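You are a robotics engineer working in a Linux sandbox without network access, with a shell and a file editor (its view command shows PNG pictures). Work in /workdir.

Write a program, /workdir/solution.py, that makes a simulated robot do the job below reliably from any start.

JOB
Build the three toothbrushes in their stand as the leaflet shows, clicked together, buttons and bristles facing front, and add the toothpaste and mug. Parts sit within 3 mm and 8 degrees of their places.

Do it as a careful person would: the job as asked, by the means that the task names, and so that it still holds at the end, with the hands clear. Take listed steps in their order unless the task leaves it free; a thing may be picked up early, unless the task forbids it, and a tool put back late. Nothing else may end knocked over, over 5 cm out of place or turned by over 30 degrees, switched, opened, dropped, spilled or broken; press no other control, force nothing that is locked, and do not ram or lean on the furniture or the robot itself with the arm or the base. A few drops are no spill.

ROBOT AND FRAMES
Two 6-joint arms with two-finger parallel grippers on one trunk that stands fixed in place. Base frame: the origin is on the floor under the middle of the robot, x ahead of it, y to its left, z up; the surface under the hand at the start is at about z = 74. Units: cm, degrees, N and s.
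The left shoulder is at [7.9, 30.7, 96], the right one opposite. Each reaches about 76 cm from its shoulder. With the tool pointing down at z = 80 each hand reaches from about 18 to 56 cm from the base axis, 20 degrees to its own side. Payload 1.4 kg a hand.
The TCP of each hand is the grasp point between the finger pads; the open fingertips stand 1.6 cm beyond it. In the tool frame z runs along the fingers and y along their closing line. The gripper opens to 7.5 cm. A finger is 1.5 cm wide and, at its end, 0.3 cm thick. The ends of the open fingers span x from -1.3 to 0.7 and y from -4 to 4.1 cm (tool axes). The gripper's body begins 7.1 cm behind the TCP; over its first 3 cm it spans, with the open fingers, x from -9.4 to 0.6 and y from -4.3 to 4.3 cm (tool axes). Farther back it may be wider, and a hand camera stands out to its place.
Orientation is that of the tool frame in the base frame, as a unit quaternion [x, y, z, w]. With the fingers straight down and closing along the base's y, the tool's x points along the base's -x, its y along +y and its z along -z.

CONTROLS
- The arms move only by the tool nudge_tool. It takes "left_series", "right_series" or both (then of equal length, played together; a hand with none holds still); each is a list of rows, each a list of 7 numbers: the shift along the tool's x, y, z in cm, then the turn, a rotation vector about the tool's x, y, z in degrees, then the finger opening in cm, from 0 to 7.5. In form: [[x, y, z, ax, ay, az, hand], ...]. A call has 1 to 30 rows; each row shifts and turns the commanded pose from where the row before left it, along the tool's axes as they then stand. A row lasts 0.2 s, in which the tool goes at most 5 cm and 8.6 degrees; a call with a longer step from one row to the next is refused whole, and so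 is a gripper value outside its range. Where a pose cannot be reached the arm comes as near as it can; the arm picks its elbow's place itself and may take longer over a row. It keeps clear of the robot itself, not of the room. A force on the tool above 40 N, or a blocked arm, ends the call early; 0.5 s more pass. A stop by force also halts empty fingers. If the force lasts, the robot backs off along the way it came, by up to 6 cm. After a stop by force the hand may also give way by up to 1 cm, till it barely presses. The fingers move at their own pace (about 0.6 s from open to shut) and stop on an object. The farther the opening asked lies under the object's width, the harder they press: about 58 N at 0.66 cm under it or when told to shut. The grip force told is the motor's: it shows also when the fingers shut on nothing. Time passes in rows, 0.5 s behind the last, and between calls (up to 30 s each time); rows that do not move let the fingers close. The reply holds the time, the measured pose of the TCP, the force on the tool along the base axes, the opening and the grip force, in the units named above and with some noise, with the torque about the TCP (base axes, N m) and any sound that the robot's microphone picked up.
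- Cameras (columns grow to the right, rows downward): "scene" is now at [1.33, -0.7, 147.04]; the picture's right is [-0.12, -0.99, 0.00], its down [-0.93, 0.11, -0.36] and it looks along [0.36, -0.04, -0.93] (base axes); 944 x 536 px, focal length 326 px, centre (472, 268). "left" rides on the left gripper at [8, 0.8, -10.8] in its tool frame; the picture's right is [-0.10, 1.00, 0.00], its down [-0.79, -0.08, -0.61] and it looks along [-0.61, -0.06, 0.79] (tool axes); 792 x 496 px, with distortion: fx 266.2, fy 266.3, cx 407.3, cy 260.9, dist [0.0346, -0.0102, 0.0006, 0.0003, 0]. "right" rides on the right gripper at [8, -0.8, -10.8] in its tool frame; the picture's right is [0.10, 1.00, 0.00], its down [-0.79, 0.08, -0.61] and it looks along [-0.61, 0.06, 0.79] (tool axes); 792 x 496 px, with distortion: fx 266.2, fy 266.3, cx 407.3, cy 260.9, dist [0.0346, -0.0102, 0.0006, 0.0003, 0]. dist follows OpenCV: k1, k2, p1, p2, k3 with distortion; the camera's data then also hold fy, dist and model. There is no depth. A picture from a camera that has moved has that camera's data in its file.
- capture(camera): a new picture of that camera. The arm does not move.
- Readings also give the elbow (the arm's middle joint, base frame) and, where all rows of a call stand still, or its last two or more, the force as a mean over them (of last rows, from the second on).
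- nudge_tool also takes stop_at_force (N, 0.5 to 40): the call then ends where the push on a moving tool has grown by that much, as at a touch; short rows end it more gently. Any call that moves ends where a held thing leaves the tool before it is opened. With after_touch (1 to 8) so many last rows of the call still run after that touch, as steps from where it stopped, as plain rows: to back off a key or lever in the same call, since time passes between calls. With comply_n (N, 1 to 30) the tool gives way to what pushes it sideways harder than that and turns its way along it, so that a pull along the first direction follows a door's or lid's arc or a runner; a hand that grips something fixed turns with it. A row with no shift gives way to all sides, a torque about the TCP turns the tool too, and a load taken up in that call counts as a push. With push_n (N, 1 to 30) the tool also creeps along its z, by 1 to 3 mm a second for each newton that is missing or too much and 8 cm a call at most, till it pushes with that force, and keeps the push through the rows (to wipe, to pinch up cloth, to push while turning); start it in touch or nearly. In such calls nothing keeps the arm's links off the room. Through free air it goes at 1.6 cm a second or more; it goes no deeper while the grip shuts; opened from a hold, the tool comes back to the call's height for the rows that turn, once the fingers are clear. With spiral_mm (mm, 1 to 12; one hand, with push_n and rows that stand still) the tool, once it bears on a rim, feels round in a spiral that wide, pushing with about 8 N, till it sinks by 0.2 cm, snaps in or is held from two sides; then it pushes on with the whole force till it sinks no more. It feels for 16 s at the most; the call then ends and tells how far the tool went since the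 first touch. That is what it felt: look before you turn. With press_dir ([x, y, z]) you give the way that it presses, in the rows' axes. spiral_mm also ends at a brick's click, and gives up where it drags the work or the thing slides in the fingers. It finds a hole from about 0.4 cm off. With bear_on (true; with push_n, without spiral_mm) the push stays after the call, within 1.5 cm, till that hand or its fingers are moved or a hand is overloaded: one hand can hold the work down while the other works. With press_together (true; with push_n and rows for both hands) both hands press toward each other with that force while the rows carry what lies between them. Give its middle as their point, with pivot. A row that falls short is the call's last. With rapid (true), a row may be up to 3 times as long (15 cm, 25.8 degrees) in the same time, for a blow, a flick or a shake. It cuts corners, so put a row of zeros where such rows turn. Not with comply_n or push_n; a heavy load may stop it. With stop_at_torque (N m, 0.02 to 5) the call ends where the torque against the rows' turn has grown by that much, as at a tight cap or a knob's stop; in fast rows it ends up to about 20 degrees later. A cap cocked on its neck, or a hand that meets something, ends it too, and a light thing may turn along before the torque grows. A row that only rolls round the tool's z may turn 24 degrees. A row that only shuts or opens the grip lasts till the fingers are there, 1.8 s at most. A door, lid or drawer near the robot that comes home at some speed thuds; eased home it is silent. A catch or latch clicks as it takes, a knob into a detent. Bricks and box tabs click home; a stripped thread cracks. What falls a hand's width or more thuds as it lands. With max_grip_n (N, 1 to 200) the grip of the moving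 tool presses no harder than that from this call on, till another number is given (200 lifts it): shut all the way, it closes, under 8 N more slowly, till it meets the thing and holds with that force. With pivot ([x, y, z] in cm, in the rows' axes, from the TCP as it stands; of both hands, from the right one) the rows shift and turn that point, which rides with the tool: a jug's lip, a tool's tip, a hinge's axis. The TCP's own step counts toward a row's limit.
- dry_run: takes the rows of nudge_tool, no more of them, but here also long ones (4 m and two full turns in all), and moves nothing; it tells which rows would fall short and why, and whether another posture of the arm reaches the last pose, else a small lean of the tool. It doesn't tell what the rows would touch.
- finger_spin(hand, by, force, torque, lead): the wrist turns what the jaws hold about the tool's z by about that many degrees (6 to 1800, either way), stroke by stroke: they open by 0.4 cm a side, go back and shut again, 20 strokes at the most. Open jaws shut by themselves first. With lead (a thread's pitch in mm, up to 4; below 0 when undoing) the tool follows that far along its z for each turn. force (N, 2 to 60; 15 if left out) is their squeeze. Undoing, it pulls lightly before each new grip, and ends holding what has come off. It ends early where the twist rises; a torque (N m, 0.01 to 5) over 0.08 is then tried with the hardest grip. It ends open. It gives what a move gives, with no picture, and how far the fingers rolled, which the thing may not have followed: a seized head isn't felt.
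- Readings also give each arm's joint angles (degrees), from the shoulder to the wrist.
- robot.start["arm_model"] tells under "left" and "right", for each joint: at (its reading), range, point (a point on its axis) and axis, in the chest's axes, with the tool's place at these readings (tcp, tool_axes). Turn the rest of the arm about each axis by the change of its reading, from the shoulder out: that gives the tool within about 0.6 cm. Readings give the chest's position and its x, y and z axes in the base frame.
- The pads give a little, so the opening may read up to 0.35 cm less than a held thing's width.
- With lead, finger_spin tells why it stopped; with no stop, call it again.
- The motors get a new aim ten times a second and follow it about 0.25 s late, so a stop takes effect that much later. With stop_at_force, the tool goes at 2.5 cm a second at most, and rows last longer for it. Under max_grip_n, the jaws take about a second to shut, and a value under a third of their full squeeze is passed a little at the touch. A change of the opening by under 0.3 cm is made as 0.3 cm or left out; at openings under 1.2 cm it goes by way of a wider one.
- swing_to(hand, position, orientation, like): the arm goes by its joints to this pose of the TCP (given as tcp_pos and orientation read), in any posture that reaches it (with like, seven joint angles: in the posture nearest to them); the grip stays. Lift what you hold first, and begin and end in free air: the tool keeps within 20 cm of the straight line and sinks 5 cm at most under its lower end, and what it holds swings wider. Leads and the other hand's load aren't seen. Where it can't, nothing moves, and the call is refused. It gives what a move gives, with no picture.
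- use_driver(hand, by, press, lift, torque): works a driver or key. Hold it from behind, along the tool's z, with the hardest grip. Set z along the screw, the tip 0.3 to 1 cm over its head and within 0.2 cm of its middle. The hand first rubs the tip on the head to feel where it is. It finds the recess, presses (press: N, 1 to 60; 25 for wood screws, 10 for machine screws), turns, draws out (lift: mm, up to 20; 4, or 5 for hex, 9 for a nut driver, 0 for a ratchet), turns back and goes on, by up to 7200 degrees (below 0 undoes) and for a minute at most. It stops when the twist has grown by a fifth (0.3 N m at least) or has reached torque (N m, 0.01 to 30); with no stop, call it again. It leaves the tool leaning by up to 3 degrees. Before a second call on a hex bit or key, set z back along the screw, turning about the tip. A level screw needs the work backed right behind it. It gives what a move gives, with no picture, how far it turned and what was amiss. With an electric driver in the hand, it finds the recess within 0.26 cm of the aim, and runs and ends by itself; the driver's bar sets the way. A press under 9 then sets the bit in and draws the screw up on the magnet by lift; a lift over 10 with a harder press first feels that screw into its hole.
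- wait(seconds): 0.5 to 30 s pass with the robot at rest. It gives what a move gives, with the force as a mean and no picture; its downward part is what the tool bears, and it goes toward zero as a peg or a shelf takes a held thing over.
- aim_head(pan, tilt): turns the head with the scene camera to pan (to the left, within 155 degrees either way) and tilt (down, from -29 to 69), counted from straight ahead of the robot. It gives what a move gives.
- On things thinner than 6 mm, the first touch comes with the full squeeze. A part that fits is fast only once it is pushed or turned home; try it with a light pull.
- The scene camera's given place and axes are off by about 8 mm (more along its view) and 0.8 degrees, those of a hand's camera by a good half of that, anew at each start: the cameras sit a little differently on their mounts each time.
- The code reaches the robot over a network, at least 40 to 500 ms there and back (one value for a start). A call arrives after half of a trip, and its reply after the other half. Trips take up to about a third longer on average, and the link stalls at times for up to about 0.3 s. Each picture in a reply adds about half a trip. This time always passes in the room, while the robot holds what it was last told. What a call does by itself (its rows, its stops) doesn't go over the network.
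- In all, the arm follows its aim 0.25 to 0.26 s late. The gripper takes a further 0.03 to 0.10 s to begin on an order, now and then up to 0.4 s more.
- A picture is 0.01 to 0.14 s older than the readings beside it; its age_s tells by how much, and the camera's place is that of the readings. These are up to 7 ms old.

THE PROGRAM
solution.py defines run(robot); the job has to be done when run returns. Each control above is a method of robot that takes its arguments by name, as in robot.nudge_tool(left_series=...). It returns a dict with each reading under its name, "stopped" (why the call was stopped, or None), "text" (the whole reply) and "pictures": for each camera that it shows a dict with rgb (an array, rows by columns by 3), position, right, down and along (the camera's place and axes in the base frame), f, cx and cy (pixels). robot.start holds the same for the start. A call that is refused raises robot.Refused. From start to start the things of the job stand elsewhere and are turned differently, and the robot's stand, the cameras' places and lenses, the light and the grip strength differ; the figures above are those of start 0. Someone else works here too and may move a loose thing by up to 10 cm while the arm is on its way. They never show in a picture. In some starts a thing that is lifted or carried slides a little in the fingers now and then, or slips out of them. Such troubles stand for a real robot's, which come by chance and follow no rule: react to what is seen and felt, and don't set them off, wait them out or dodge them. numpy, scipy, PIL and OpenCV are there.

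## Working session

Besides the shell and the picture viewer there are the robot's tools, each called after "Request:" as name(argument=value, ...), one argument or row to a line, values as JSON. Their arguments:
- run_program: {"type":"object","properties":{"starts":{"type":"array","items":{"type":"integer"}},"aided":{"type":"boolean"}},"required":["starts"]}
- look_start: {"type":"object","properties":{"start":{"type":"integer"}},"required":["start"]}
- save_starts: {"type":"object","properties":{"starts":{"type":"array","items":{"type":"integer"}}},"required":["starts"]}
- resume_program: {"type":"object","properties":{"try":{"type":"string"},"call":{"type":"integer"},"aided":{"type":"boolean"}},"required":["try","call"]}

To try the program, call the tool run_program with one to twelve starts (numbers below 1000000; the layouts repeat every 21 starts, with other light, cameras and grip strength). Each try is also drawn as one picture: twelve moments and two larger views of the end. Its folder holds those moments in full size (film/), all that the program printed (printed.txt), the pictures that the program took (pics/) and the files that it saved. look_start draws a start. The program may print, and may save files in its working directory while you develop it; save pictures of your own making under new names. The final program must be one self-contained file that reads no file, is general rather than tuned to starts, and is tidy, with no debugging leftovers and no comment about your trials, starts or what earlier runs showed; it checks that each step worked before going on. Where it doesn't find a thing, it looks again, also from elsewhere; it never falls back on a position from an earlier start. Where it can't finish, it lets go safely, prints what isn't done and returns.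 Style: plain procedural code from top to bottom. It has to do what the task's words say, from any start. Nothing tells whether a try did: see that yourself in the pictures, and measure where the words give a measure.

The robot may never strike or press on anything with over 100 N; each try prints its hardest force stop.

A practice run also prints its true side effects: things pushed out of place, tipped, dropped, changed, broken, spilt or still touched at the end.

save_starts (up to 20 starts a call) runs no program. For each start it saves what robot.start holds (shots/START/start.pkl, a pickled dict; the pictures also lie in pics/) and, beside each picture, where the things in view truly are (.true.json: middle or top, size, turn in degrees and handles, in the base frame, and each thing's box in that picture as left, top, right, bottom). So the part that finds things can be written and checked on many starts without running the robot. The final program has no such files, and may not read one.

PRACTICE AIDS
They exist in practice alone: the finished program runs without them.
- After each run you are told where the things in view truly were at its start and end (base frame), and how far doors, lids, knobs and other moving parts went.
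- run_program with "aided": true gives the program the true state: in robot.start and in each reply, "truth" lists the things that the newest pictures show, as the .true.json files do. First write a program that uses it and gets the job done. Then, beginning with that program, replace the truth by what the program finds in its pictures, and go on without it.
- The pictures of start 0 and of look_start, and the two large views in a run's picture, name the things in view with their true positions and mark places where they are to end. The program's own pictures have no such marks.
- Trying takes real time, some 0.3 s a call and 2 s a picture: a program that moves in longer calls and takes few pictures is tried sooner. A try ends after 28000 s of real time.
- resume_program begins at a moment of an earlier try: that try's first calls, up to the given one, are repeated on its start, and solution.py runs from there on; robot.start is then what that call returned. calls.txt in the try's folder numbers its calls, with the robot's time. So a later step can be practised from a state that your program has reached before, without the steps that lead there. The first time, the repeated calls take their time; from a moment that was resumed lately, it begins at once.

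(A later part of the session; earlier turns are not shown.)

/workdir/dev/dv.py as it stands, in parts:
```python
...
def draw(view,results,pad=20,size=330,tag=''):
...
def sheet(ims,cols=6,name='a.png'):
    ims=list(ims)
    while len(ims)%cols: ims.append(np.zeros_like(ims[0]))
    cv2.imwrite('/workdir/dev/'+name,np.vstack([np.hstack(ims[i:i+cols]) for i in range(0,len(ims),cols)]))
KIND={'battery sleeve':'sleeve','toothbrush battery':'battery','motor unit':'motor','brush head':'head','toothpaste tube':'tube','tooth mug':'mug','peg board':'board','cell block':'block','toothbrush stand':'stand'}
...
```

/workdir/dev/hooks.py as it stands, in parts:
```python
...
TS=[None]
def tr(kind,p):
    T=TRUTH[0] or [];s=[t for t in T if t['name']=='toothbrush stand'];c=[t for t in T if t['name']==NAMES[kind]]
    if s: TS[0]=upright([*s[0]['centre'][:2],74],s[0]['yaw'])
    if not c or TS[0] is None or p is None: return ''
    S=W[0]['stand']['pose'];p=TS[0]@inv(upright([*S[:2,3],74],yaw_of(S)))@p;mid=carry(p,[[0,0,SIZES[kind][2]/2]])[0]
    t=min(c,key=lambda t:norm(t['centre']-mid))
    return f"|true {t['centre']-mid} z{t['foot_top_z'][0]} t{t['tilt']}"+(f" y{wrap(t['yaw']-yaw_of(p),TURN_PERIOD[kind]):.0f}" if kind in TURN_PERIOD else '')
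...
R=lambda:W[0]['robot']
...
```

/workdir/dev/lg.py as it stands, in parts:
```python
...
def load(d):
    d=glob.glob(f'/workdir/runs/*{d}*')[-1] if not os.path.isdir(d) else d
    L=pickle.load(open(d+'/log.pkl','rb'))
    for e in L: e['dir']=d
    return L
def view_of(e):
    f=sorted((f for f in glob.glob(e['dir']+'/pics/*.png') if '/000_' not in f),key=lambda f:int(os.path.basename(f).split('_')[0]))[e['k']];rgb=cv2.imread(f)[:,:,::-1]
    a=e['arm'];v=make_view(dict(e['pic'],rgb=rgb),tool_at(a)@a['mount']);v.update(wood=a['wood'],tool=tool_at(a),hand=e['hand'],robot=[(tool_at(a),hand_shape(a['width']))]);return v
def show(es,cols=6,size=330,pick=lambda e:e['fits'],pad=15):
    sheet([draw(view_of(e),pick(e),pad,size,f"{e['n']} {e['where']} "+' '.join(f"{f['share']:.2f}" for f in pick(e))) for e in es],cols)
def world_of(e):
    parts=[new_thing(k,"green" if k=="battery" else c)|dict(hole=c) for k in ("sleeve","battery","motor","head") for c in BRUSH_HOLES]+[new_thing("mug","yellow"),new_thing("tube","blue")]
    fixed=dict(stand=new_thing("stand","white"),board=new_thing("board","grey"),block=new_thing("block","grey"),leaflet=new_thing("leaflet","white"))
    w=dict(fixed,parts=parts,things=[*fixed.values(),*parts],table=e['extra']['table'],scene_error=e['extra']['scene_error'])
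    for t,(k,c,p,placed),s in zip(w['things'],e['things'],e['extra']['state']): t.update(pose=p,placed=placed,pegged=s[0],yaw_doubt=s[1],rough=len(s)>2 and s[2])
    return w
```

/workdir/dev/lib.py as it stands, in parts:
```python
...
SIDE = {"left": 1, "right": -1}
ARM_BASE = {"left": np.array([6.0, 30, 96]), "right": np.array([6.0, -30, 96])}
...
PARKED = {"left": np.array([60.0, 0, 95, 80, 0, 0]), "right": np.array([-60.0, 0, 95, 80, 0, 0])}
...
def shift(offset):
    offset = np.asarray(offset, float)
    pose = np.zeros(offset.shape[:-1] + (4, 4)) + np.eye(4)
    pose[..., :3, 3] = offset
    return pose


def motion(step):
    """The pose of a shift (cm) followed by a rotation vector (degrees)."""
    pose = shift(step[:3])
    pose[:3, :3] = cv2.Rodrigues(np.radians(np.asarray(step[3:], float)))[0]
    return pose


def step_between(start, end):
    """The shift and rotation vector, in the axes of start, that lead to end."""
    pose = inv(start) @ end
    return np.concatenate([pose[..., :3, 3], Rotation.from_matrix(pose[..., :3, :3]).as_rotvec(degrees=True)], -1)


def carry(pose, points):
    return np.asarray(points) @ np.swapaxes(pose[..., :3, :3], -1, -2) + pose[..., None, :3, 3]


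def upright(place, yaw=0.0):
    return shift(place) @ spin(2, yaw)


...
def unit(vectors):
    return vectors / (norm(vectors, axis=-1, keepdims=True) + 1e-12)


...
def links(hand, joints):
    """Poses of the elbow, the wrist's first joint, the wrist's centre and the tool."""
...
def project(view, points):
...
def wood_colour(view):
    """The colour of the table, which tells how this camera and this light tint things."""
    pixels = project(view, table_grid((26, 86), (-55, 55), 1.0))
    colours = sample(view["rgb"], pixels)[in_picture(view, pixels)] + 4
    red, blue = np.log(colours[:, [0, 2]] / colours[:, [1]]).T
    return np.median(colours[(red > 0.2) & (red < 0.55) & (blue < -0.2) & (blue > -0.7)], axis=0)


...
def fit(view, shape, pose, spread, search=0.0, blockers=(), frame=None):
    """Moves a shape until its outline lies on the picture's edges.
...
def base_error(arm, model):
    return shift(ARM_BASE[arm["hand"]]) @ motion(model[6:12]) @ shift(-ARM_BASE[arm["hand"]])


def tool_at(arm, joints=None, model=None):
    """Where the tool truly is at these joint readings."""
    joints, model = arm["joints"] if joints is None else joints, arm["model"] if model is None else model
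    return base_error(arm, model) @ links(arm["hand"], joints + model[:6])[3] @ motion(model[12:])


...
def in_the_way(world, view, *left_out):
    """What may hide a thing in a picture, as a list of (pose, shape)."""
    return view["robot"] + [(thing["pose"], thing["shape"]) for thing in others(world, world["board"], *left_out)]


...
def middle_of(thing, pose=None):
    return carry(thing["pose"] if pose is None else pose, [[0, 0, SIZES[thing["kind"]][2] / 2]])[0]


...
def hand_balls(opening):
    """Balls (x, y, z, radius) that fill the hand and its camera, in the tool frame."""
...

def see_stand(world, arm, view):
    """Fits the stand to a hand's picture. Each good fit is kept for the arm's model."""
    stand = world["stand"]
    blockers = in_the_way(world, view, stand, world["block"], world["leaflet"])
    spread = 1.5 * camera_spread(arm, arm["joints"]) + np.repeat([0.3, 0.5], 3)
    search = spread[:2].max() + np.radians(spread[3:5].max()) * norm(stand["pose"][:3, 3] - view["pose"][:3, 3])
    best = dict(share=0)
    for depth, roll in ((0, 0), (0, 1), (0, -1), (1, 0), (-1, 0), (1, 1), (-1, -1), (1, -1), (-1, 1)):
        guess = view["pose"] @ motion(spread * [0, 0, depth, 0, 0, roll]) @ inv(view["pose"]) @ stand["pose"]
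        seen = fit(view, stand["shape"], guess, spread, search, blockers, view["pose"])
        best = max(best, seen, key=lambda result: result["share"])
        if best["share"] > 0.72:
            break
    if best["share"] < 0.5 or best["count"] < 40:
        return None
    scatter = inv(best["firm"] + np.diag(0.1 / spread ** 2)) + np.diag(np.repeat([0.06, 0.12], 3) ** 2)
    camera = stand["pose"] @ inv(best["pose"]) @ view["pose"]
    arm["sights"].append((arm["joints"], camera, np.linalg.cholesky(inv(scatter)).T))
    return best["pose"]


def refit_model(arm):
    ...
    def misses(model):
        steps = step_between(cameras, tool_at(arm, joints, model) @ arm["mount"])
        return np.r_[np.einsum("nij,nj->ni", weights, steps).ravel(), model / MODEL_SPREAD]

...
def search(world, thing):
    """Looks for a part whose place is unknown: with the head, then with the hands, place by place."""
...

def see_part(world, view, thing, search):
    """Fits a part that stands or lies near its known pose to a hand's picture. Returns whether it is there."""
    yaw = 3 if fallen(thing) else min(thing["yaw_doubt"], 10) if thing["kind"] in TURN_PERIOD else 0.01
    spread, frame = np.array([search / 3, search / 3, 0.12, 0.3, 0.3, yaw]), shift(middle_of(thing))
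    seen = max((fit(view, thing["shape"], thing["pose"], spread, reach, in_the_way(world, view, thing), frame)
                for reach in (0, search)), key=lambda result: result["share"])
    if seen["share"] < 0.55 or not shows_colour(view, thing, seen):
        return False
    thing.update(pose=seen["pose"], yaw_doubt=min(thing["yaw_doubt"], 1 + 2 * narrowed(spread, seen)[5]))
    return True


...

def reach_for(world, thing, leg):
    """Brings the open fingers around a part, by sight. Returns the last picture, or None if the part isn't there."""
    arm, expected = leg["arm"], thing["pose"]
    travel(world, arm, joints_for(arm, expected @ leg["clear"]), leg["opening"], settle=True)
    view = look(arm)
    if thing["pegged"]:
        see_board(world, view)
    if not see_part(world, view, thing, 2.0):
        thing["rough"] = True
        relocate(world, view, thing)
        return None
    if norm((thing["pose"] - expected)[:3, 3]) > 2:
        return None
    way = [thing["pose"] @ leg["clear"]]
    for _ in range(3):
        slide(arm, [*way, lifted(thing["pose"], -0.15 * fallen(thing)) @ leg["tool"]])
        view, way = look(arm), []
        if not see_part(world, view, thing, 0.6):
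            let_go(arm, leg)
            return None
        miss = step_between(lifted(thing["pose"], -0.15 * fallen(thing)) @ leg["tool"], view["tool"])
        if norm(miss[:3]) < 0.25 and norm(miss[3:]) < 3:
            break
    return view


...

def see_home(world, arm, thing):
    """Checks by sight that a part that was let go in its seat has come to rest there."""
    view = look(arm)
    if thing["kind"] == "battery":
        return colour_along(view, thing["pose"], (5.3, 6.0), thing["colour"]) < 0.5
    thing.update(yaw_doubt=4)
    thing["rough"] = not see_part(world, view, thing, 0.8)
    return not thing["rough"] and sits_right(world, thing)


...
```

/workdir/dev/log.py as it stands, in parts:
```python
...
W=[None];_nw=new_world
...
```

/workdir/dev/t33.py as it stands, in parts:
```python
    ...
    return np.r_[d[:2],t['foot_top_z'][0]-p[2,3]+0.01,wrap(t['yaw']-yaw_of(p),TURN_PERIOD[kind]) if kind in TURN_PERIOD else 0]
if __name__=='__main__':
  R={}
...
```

View /workdir/dev/a.png

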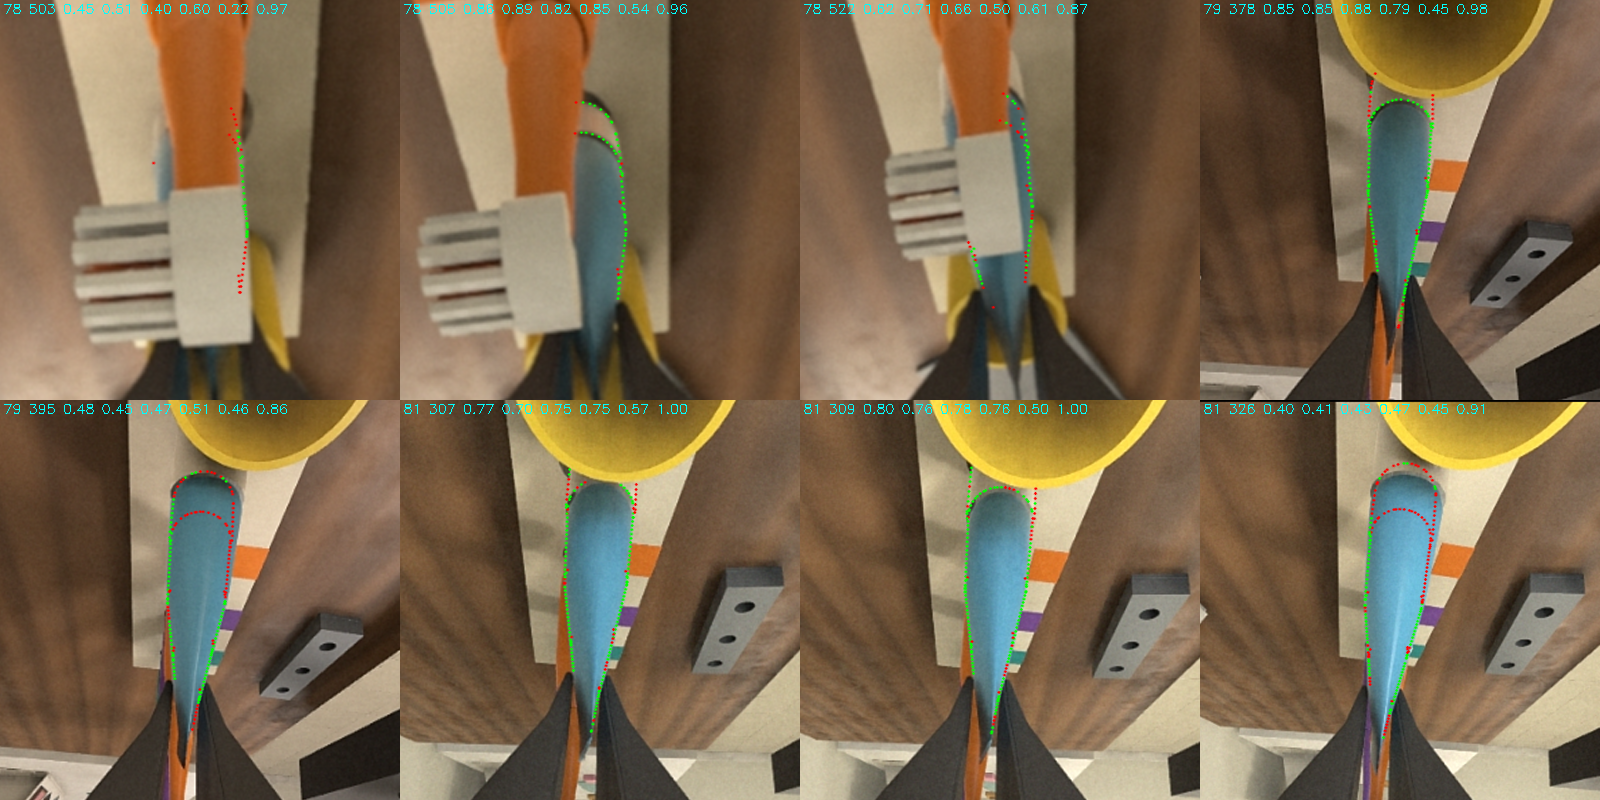

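```bash
cd /workdir/dev; grep -B7 "TAKE FAILED" ../runs/026_start80/notes.txt | grep -E "==|see|grip" | cut -c1-140; grep -B3 -A3 "FOLLOW" ../runs/026_start80/notes.txt | cut -c1-140; grep -B1 "NOT HOME" ../runs/026_start80/notes.txt | cut -c1-140; python3 - <<'E'
import glob,re,collections,numpy as np
D=collections.defaultdict(list)
for f in glob.glob('/workdir/runs/026*/notes.txt'):
    L=open(f).read().split('\n');kind=None
    for i,l in enumerate(L):
        if l.startswith('=='): kind=l.split()[1].split('.')[0]
        m=re.search(r'SINK \d+ 1.5 aim \[(.*?)\].*end \[(.*?)\]',l)
        if m:
            z=float(m[2].split()[2]);nx=[x for x in L[i+1:i+4] if 'TEXT' not in x][0]
            ok='PRESS True' in nx or (' 0.5 aim' in nx and any('END True' in x for x in L[i+2:i+6]))
            D[kind,ok].append(z)
for k in sorted(D): print(k,len(D[k]),np.percentile(D[k],[0,10,50,90,100]).round(2))
E
```

```text
== battery.t right head 57 pitch 37 cost 0.8   call 143
  see 145 True 0.07 0.90 [-0.6  -0.39 -0.86  0.  ] |true [1.49 1.07 0.91] z74.0 t0
  see 147 False 0.43 0.37 [0. 0. 0. 0.] |true [1.49 1.07 0.91] z74.0 t0
== battery.t right head 87 pitch 37 cost 1.3   call 171
  see 175 True 0.39 0.75 [0.47 1.49 1.04 0.  ] |true [ 1.06 -0.44 -0.13] z74.0 t0
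  see 177 False 0.47 0.47 [0. 0. 0. 0.] |true [ 0.96 -0.44 -0.13] z74.0 t0
== motor.p right head -112 pitch 37 cost 5.2   call 238
  see 241 True 0.74 0.61 [-0.07  0.23  0.08 -0.14] |true [ 0.62  0.53 -0.05] z74.8 t0 y-1
  see 243 False 0.85 0.90 [ 0.  0.  0. -0.] |true [ 0.62  0.53 -0.05] z74.8 t0 y-1
  route 116 top 11.1
  load 118 w 1.26 0.95 foot [-0.03 -0.01  0.01] rot [-0.09  0.23  0.  ] |true [-0.85 -0.38 -0.17] z81.0 t1
  seat 0.96 0.77 base [0.81 0.29] foot [-0.64  0.66  1.39]
  FOLLOW STAND [ 0.57 -0.58  0.    0.    0.   -0.14]
  seat 0.98 0.77 base [0.07 0.  ] foot [-0.65  0.67  1.4 ]
  load 120 w 1.26 0.93 foot [-0.02 -0.02  0.02] rot [-0.34  0.13  0.01] |true [-0.54 -0.26 -0.16] z79.6 t1
  seat 0.97 0.75 base [0.22 0.13] foot [-0.98  0.72  0.01]
  see 467 True 0.34 0.87 [-0.86 -0.4   0.12  0.2 ] |true [ 0.89  0.37 -0.12] z74.8 t0 y-0
  NOT HOME 467Traceback (most recent call last):
  File "<stdin>", line 9, in <module>
IndexError: list index out of range
```

```bash
cd /workdir/dev; cat > t55.py <<'E'
import glob,re,collections,sys,numpy as np
D=collections.defaultdict(list)
for f in glob.glob(f'/workdir/runs/{sys.argv[1]}*/notes.txt'):
    L=open(f).read().split('\n')+['']*6;kind=None
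    for i,l in enumerate(L):
        if l.startswith('=='): kind=l.split()[1].split('.')[0]
        m=re.search(r'SINK \d+ 1.5 aim \[(.*?)\].*end \[(.*?)\]',l)
        if m:
            z=float(m[2].split()[2]);nx=[x for x in L[i+1:i+6] if 'TEXT' not in x][0]
            ok='PRESS True' in nx or (' 0.5 aim' in nx and any('END True' in x for x in L[i+2:i+6]))
            D[kind,ok].append(z)
for k in sorted(D): print(k,len(D[k]),np.percentile(D[k],[0,10,50,90,100]).round(2))
E
python3 t55.py 026; python3 - <<'E'
from lg import *
L=load('026_start80')
for h in ('left','right'):
    es=[e for e in L if e['hand']==h]
    print(h,es[-1]['arm']['model'].round(1))
    for e in es[:9]:
        if e['where']=='calibrate': print(e['n'],e['arm']['joints'].round(0),[round(f['share'],2) for f in e['fits']][:9])
show([e for e in L if e['n'] in (118,145,147,175,243,467)],6,300,lambda e:e['fits'][-1:],40)
E
grep -E "^  (see|seat) " ../runs/026_start80/notes.txt | cut -c1-110 | head -14
```

```text
('battery', False) 14 [-0.02  0.    0.08  0.23  0.41]
('battery', True) 27 [-1.07 -0.83 -0.73 -0.61 -0.4 ]
('head', False) 17 [-0.83 -0.28  0.33  0.43  0.44]
('head', True) 26 [-0.59 -0.58 -0.51 -0.42 -0.34]
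('motor', False) 3 [0.07 0.08 0.13 0.27 0.31]
('motor', True) 27 [-0.61 -0.57 -0.44 -0.37 -0.22]
('mug', True) 10 [-0.95 -0.94 -0.64 -0.59 -0.55]
('sleeve', False) 1 [-0.94 -0.94 -0.94 -0.94 -0.94]
('sleeve', True) 30 [-0.95 -0.83 -0.64 -0.5  -0.28]
('tube', False) 51 [-1.58 -0.78 -0.38 -0.2   0.14]
('tube', True) 11 [-1.07 -1.02 -0.83 -0.51 -0.13]
left [-0.4  0.8 -0.1 -3.8  0.4  1.5 -2.4  1.4 -0.1  0.2 -0.7 -0.  -0.1 -0.  -0.3  0.6 -0.4 -0. ]
6 [-49.  46.  57.  39.  25.  28.] [np.float64(0.99)]
8 [-19.  42.  75.  40. -39. -54.] [np.float64(0.96)]
10 [  9. -25. 139.  26. -13. -15.] [np.float64(0.92)]
12 [-36.   4. 132.  12.  27.  31.] [np.float64(0.92)]
14 [-28.  45.  38.  70.   3.   4.] [np.float64(1.0)]
16 [ -6.  62.  41.  47. -32. -40.] [np.float64(0.97)]
18 [-48.  35.  68.  74.  28.  76.] [np.float64(0.97), np.float64(0.83), np.float64(0.82)]
right [ 0.   1.   0.6  2.7 -1.6  1.1  0.2  1.4  0.1  0.3 -1.   0.   0.3 -0.   0.2 -0.3  0.2 -0. ]
21 [ 28.  54.  46.  70. -11. -50.] [np.float64(0.98)]
23 [21. 30. 99.  9. 26. 26.] [np.float64(0.99)]
25 [ 1. 52. 55. 67. 47. 87.] [np.float64(0.96)]
27 [  54.   40.   78.   69.  -42. -105.] [np.float64(0.95)]
29 [-12.  -4. 141.  -2.  19.  18.] [np.float64(0.92)]
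31 [ 32.  47.  68.  24. -24. -31.] [np.float64(0.98)]
33 [ 36. -33. 118.  47.  13.  11.] [np.float64(0.99), np.float64(0.93), np.float64(0.93)]
  see 44 True 0.93 0.93 [ 0.04  0.37  0.14 -0.  ] |true [-0.04 -0.15 -0.14] z74.0 t0
  see 46 True 0.89 0.89 [-0.08 -0.01  0.1   0.  ] |true [ 0.05 -0.13 -0.23] z74.0 t0
  seat 0.94 base [0.02 0.  ] foot [ 0.09 -0.02  2.23]
  seat 0.92 base [-0.01 -0.03] foot [ 0.01 -0.01  0.82]
  see 60 True 0.86 0.86 [ 0.12  0.02 -0.04  0.  ] |true [-0.29  0.04  0.04] z74.8 t0
  see 64 True 0.85 0.84 [0.01 0.37 0.13 0.  ] |true [ 0.24 -0.23 -0.13] z74.0 t0
  see 66 True 0.85 0.88 [ 0.01  0.15  0.02 -0.  ] |true [ 0.23 -0.38 -0.15] z74.0 t0
  seat 0.99 base [ 0.24 -0.14] foot [-0.1   0.39  1.79]
  seat 0.97 base [ 0.2  -0.27] foot [0.11 0.04 0.85]
  see 81 True 0.83 0.82 [-0.01 -0.07  0.14 -0.  ] |true [-0.12  0.2  -0.14] z74.8 t0
  see 86 True 0.30 0.97 [ 0.21  0.68  0.27 -0.  ] |true [-0.2  -0.49 -0.27] z74.0 t0
  see 88 True 0.79 0.79 [ 0.04  0.11  0.04 -0.  ] |true [-0.23 -0.6  -0.31] z74.0 t0
  see 90 True 0.80 0.80 [ 0.1   0.03  0.05 -0.  ] |true [-0.32 -0.63 -0.36] z74.0 t0
  see 92 True 0.83 0.83 [ 0.08  0.05  0.   -0.  ] |true [-0.4  -0.67 -0.36] z74.0 t0
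```

View /workdir/dev/a.png

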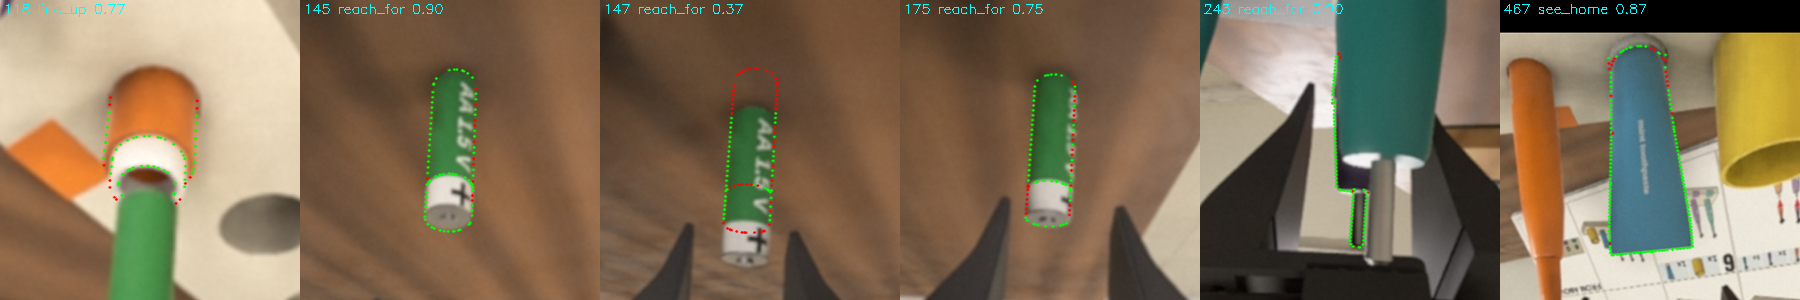

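```bash
cd /workdir/dev; cat > t56.py <<'E'
from lg import *
L=load('026_start80')
e=[e for e in L if e['n']==145][0];v=view_of(e);w=world_of(e);t=w['parts'][3];f=e['fits'][-1]
print(f['prior'][:3,3],f['pose'][:3,3],f['blur'],step_between(f['prior'],f['pose']),v['pose'][:3,3])
for dz in (0,):
  for sp in (0.12,0.03):
    r=fit(v,t['shape'],f['prior'],[.67,.67,sp,.3,.3,.01],2.0,in_the_way(w,v,t),shift(middle_of(t,f['prior'])));print(sp,r['share'],r['blur'],step_between(f['prior'],r['pose']))
a=draw(v,[f],10,500);b=draw(v,[r],10,500)
ims=[a,b]
# arm overlays
def scene_of(d,s):
    f=sorted((f for f in glob.glob(d+'/pics/*.png') if '/000_' not in f),key=lambda f:int(os.path.basename(f).split('_')[0]))[s['k']]
    return dict(s['view'],rgb=cv2.imread(f)[:,:,::-1].astype(np.float32))
d=L[0]['dir'];S=pickle.load(open(d+'/scenes.pkl','rb'))
for s in S[2::7][:6]:
    v=scene_of(d,s);arm=max(s['arms'],key=lambda a:abs(a['joints']-PARKED[a['hand']]).max())
    elbow,knuckle,wrist,tool=base_error(arm,arm['model'])@links(arm['hand'],arm['joints']+arm['model'][:6])
    limbs=[knuckle+x*(elbow-knuckle) for x in (0,.2,.4)]+[(knuckle+wrist)/2];B=hand_balls(3)[-19:]
    P=np.r_[carry(tool_at(arm),B[:,:3]),np.array(limbs)[:,:3,3]];R=np.r_[B[:,3],[4.5]*4]
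    px=project(v,P);c=project(v,knuckle[None,:3,3])[0];half=85;k=500/2/half
    g=(np.stack(np.meshgrid(np.arange(500),np.arange(500)),-1)-250)/k+c
    im=np.ascontiguousarray(cv2.remap(v['rgb'],g.astype(np.float32),None,cv2.INTER_CUBIC).clip(0,255)**.7*255**.3).astype(np.uint8)[:,:,::-1].copy()
    for p,q,r in zip(px,P,R):
        z=(inv(v['pose'])@[*q,1])[2];cv2.circle(im,tuple(((p-c)*k+250).astype(int)),int(r*326/z*k),(0,255,0),1,cv2.LINE_AA)
    ims.append(im)
sheet(ims,4)
E
python3 t56.py
```

```text
[37.57 25.99 74.  ] [36.97 25.61 73.14] -0.9255541748022594 [-0.58 -0.42 -0.86  0.31 -0.24  0.  ] [31.33 15.09 85.86]
0.12 0.9022044449362742 -0.9257833964696311 [-0.58 -0.42 -0.86  0.31 -0.24  0.  ]
0.03 0.7399905264446014 -2.2419368393872747 [-1.06 -1.5  -0.06 -0.15 -0.09  0.  ]
```

View /workdir/dev/a.png

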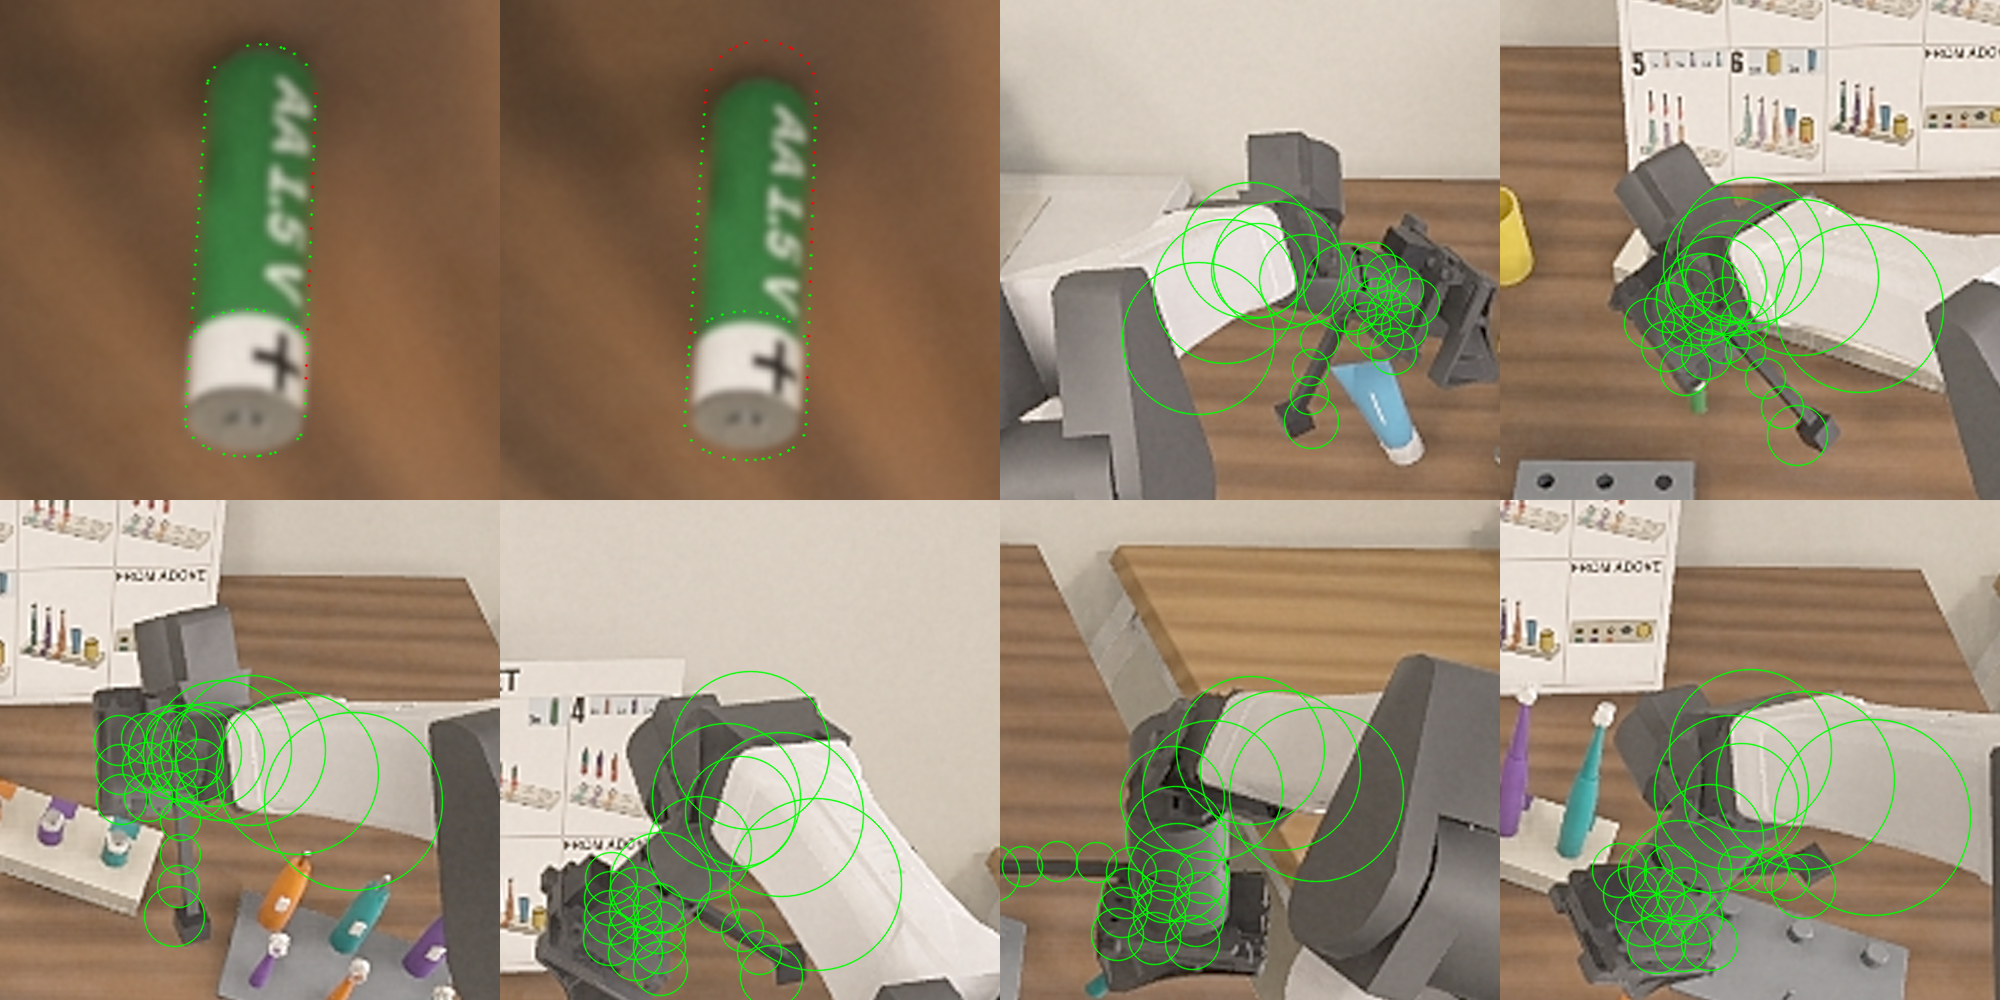

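```bash
cd /workdir/dev; cat > t57.py <<'E'
from lg import *
# gather sights (camera pose relative to the stand) and true part directions
D={}
for d in sorted(glob.glob('/workdir/runs/026*')+glob.glob('/workdir/runs/022*')):
    L=load(d);R={h:dict(cal=[],later=[],parts=[]) for h in SIDE};S0=L[0]['things'][0][2];TS=None
    for e in L:
        s=[t for t in e['truth'] or [] if t['name']=='toothbrush stand']
        if s: TS=upright([*s[0]['centre'][:2],74],s[0]['yaw'])
        if e['where'] not in('calibrate','line_up','reach_for','see_home'): continue
        if 'extra' not in e or 'state' not in e['extra']: continue
        v=view_of(e);w=world_of(e);r=R[e['hand']];r['mount']=e['arm']['mount'];r['model']=e['arm']['model']
        if e['where']=='calibrate':
            fs=[f for f in e['fits'] if f['by']=='see_stand'];f=max(fs,key=lambda f:f['share'])
            if f['share']<.5: continue
            P=f['pose']
        else: P=w['stand']['pose']
        if v['wood'] is None: v['wood']=wood_colour(v)
        bl=in_the_way(w,v,w['stand'])
        if e['where']=='calibrate': bl=[(P@inv(S0)@p,s) for p,s in bl[1:]]+bl[:1]
        if e['load']:
            t=w['things'][e['extra']['cur']];bl=[(v['tool']@e['load'][2],t['shape'])]+in_the_way(w,v,w['stand'],t)
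        sp=np.array([.5,.5,.5,1.5,1.5,1.5])
        f=fit(v,w['stand']['shape'],P,sp,0.5 if e['where']=='calibrate' else 1.5,bl,v['pose'])
        if f['share']>.75 and f['count']>60:
            sc=inv(f['firm']+np.diag(0.1/sp**2))+np.diag(np.repeat([0.06,0.12],3)**2)
            r['cal' if e['where']=='calibrate' else 'later'].append((e['arm']['joints'],inv(f['pose'])@v['pose'],np.linalg.cholesky(inv(sc)).T,e['where'],e['n']))
        if e['where']=='reach_for':
            t=w['things'][e['extra']['cur']];fs=[f for f in e['fits'] if f['by']=='see_part']
            f=max(fs,key=lambda f:f['share']);T=[x for x in e['truth'] if KIND.get(x['name'])==t['kind']]
            if f['share']>.8 and T and TS is not None:
                m=middle_of(t,f['pose']);G=S0@inv(TS);c=min((carry(G,[x['centre']])[0] for x in T),key=lambda c:norm(c-m))
                if norm(c-m)<2.5: r['parts'].append((e['arm']['joints'],carry(inv(v['pose']),[m])[0],carry(inv(S0),[c])[0],e['n']))
    D[d[-2:]]=dict(R,S0=S0,TS=TS);print(d,[(len(R[h]['cal']),len(R[h]['later']),len(R[h]['parts'])) for h in SIDE],step_between(TS,S0)[[0,1,5]],(S0-TS)[:2,3],flush=True)
    pickle.dump(D,open('/tmp/sights.pkl','wb'))
E
sed -i "s#+glob.glob('/workdir/runs/022\*')##" t57.py; time python3 t57.py
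```

```text
Traceback (most recent call last):
  File "/workdir/dev/t57.py", line 29, in <module>
    f=max(fs,key=lambda f:f['share']);T=[x for x in e['truth'] if KIND.get(x['name'])==t['kind']]
ValueError: max() iterable argument is empty

real	0m2.650s
user	0m2.704s
sys	0m0.092s
```

```bash
cd /workdir/dev; sed -i "s/f\['by'\]=='see_part'/f['by']=='<genexpr>'/" t57.py; time python3 t57.py | cut -c1-150
```

```text
/workdir/runs/026_start72 [(7, 41, 18), (7, 9, 7)] [-0.72 -0.52 -0.35] [0.06 0.89]
/workdir/runs/026_start73 [(7, 28, 15), (7, 35, 19)] [-0.69  0.41 -0.64] [0.41 0.69]
/workdir/runs/026_start74 [(7, 28, 22), (7, 17, 17)] [-0.09 -1.07  0.03] [1.07 0.13]
/workdir/runs/026_start75 [(7, 29, 20), (7, 9, 11)] [ 0.52 -1.72 -0.58] [-1.77 -0.31]
/workdir/runs/026_start76 [(7, 25, 25), (7, 18, 9)] [ 0.03 -0.05 -0.04] [-0.03  0.05]
/workdir/runs/026_start77 [(7, 28, 17), (7, 19, 18)] [-0.21  0.41  0.78] [0.28 0.36]
/workdir/runs/026_start78 [(7, 54, 23), (6, 14, 10)] [-0.62  0.9  -0.18] [0.9  0.62]
/workdir/runs/026_start79 [(7, 34, 17), (7, 26, 17)] [0.59 0.2  0.16] [ 0.23 -0.58]
/workdir/runs/026_start80 [(7, 21, 12), (7, 35, 31)] [ 0.48  0.98 -0.92] [-0.73  0.81]
/workdir/runs/026_start81 [(7, 25, 17), (7, 31, 13)] [ 0.64  0.53 -0.29] [ 0.41 -0.73]
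real	2m25.252s
user	2m24.068s
sys	0m1.232s
```

```bash
cd /workdir/dev; cat > t58.py <<'E'
from lg import *
D=pickle.load(open('/tmp/sights.pkl','rb'))
# model: 6 joints, 6 base, 6 tool, extras
def cam(h,q,m,mount,extra):
    q=np.asarray(q);d=np.zeros(q.shape)+m[:6]
    if extra:
        el,kn,wr,tl=links(h,q);b=ARM_BASE[h]
        out=lambda P:np.hypot(*(P[...,:2,3]-b[:2]).T)
        com=lambda:carry(tl,[[-4.4,0,-9]])[...,0,:]
        c=com();oc=np.hypot(*(c[...,:2]-b[:2]).T)
        if 'sag' in extra:
            d[...,1]+=m[18]*(oc-35)/20;d[...,2]+=m[19]*(oc-out(el)-25)/10;d[...,3]+=m[20]*(oc-out(kn))/10
        if 'gain' in extra: d+=m[21:27]*(q-[0,20,85,50,0,0])/60
    A=dict(hand=h);return base_error(A,m)@links(h,q+d)[3]@motion(m[12:18])@mount
def solve(R,S0,sp,tie,extra,later=0,frame=(1.2,1.2,0.05,0.05,0.05,.8)):
    n=len(sp)
    def mis(x):
        S=S0@motion(x[2*n:]);out=[x[2*n:]/frame]
        for k,h in enumerate(SIDE):
            m=x[k*n:k*n+n];s=R[h]['cal']+(R[h]['later'][:later] if later else []);q,c,w=(np.array([a[i] for a in s]) for i in range(3))
            out+=[np.einsum('nij,nj->ni',w,step_between((S if tie else S0)@c,cam(h,q,m,R[h]['mount'],extra))).ravel(),m/sp]
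        return np.concatenate(out)
    r=least_squares(mis,np.zeros(2*n+6),loss='soft_l1',f_scale=2);x=r.x
    return [x[:n],x[n:2*n]],S0@motion(x[2*n:]) if tie else S0,r.cost
def test(name,sp,tie,extra=(),**k):
    E=[];P=[];C=[];W=[]
    for key,R in D.items():
        ms,S,cost=solve(R,R['S0'],np.array(sp,float),tie,extra,**k);C.append(cost);worst=0
        for h,m in zip(SIDE,ms):
            for q,c,w,wh,n in R[h]['later']:
                if wh=='line_up':
                    tip=inv(R[h]['mount'])[:,3];E.append(((cam(h,q,m,R[h]['mount'],extra)-S@c)@tip)[:3])
            for q,seen,true,n in R[h]['parts']:
                K=cam(h,q,m,R[h]['mount'],extra);t=carry(inv(K)@S,[true])[0];P.append(norm(np.cross(t,unit(seen))));worst=max(worst,P[-1])
        W.append(worst)
    E=np.array(E);print(f"{name:22s} cost {np.mean(C):5.1f} seat xy",np.percentile(norm(E[:,:2],axis=1),[50,90,99]),'z',np.percentile(abs(E[:,2]),[50,90,99]),'parts',np.percentile(P,[50,90,99]),np.array(W).round(1),flush=True)
    return ms
if __name__=='__main__':
    r3=lambda *a:list(np.repeat(a,3))
    test('now',r3(3.5,3.5,1,1,.5,.5),0)
    test('tie',r3(3.5,3.5,.1,.1,.5,.5),1)
    test('tie loose',r3(3.5,3.5,.3,.4,.5,.5),1)
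    test('tie sag',r3(3.5,3.5,.1,.1,.5,.5,1),1,('sag',))
    test('tie gain',r3(3.5,3.5,.1,.1,.5,.5,.01,.5,.5),1,('gain',))
    test('tie both',r3(3.5,3.5,.1,.1,.5,.5,1,.5,.5),1,('gain','sag'))
E
time python3 t58.py
```

```text
now                    cost  24.3 seat xy [0.13 0.24 0.63] z [0.06 0.2  0.31] parts [0.23 0.43 0.57] [0.6 0.4 0.4 0.4 0.6 0.6 0.6 0.5 1.3 0.5]
tie                    cost  49.0 seat xy [0.15 0.27 0.64] z [0.06 0.22 0.34] parts [0.26 0.49 0.71] [0.5 0.5 0.6 0.6 0.6 0.7 0.6 0.6 1.1 0.5]
tie loose              cost  29.2 seat xy [0.14 0.24 0.63] z [0.06 0.2  0.31] parts [0.24 0.44 0.6 ] [0.5 0.4 0.4 0.4 0.6 0.7 0.6 0.5 1.3 0.5]
tie sag                cost  39.0 seat xy [0.11 0.23 0.55] z [0.06 0.14 0.26] parts [0.23 0.45 0.6 ] [0.5 0.5 0.5 0.3 0.7 0.6 0.4 0.5 1.3 0.6]
tie gain               cost  40.0 seat xy [0.12 0.23 0.48] z [0.06 0.12 0.3 ] parts [0.22 0.45 0.59] [0.5 0.3 0.4 0.3 0.6 0.6 0.6 0.5 1.2 0.6]
tie both               cost  35.8 seat xy [0.11 0.22 0.47] z [0.06 0.14 0.23] parts [0.22 0.45 0.6 ] [0.5 0.5 0.5 0.4 0.6 0.6 0.4 0.4 1.3 0.6]
real	0m19.003s
user	0m37.621s
sys	0m0.032s
```

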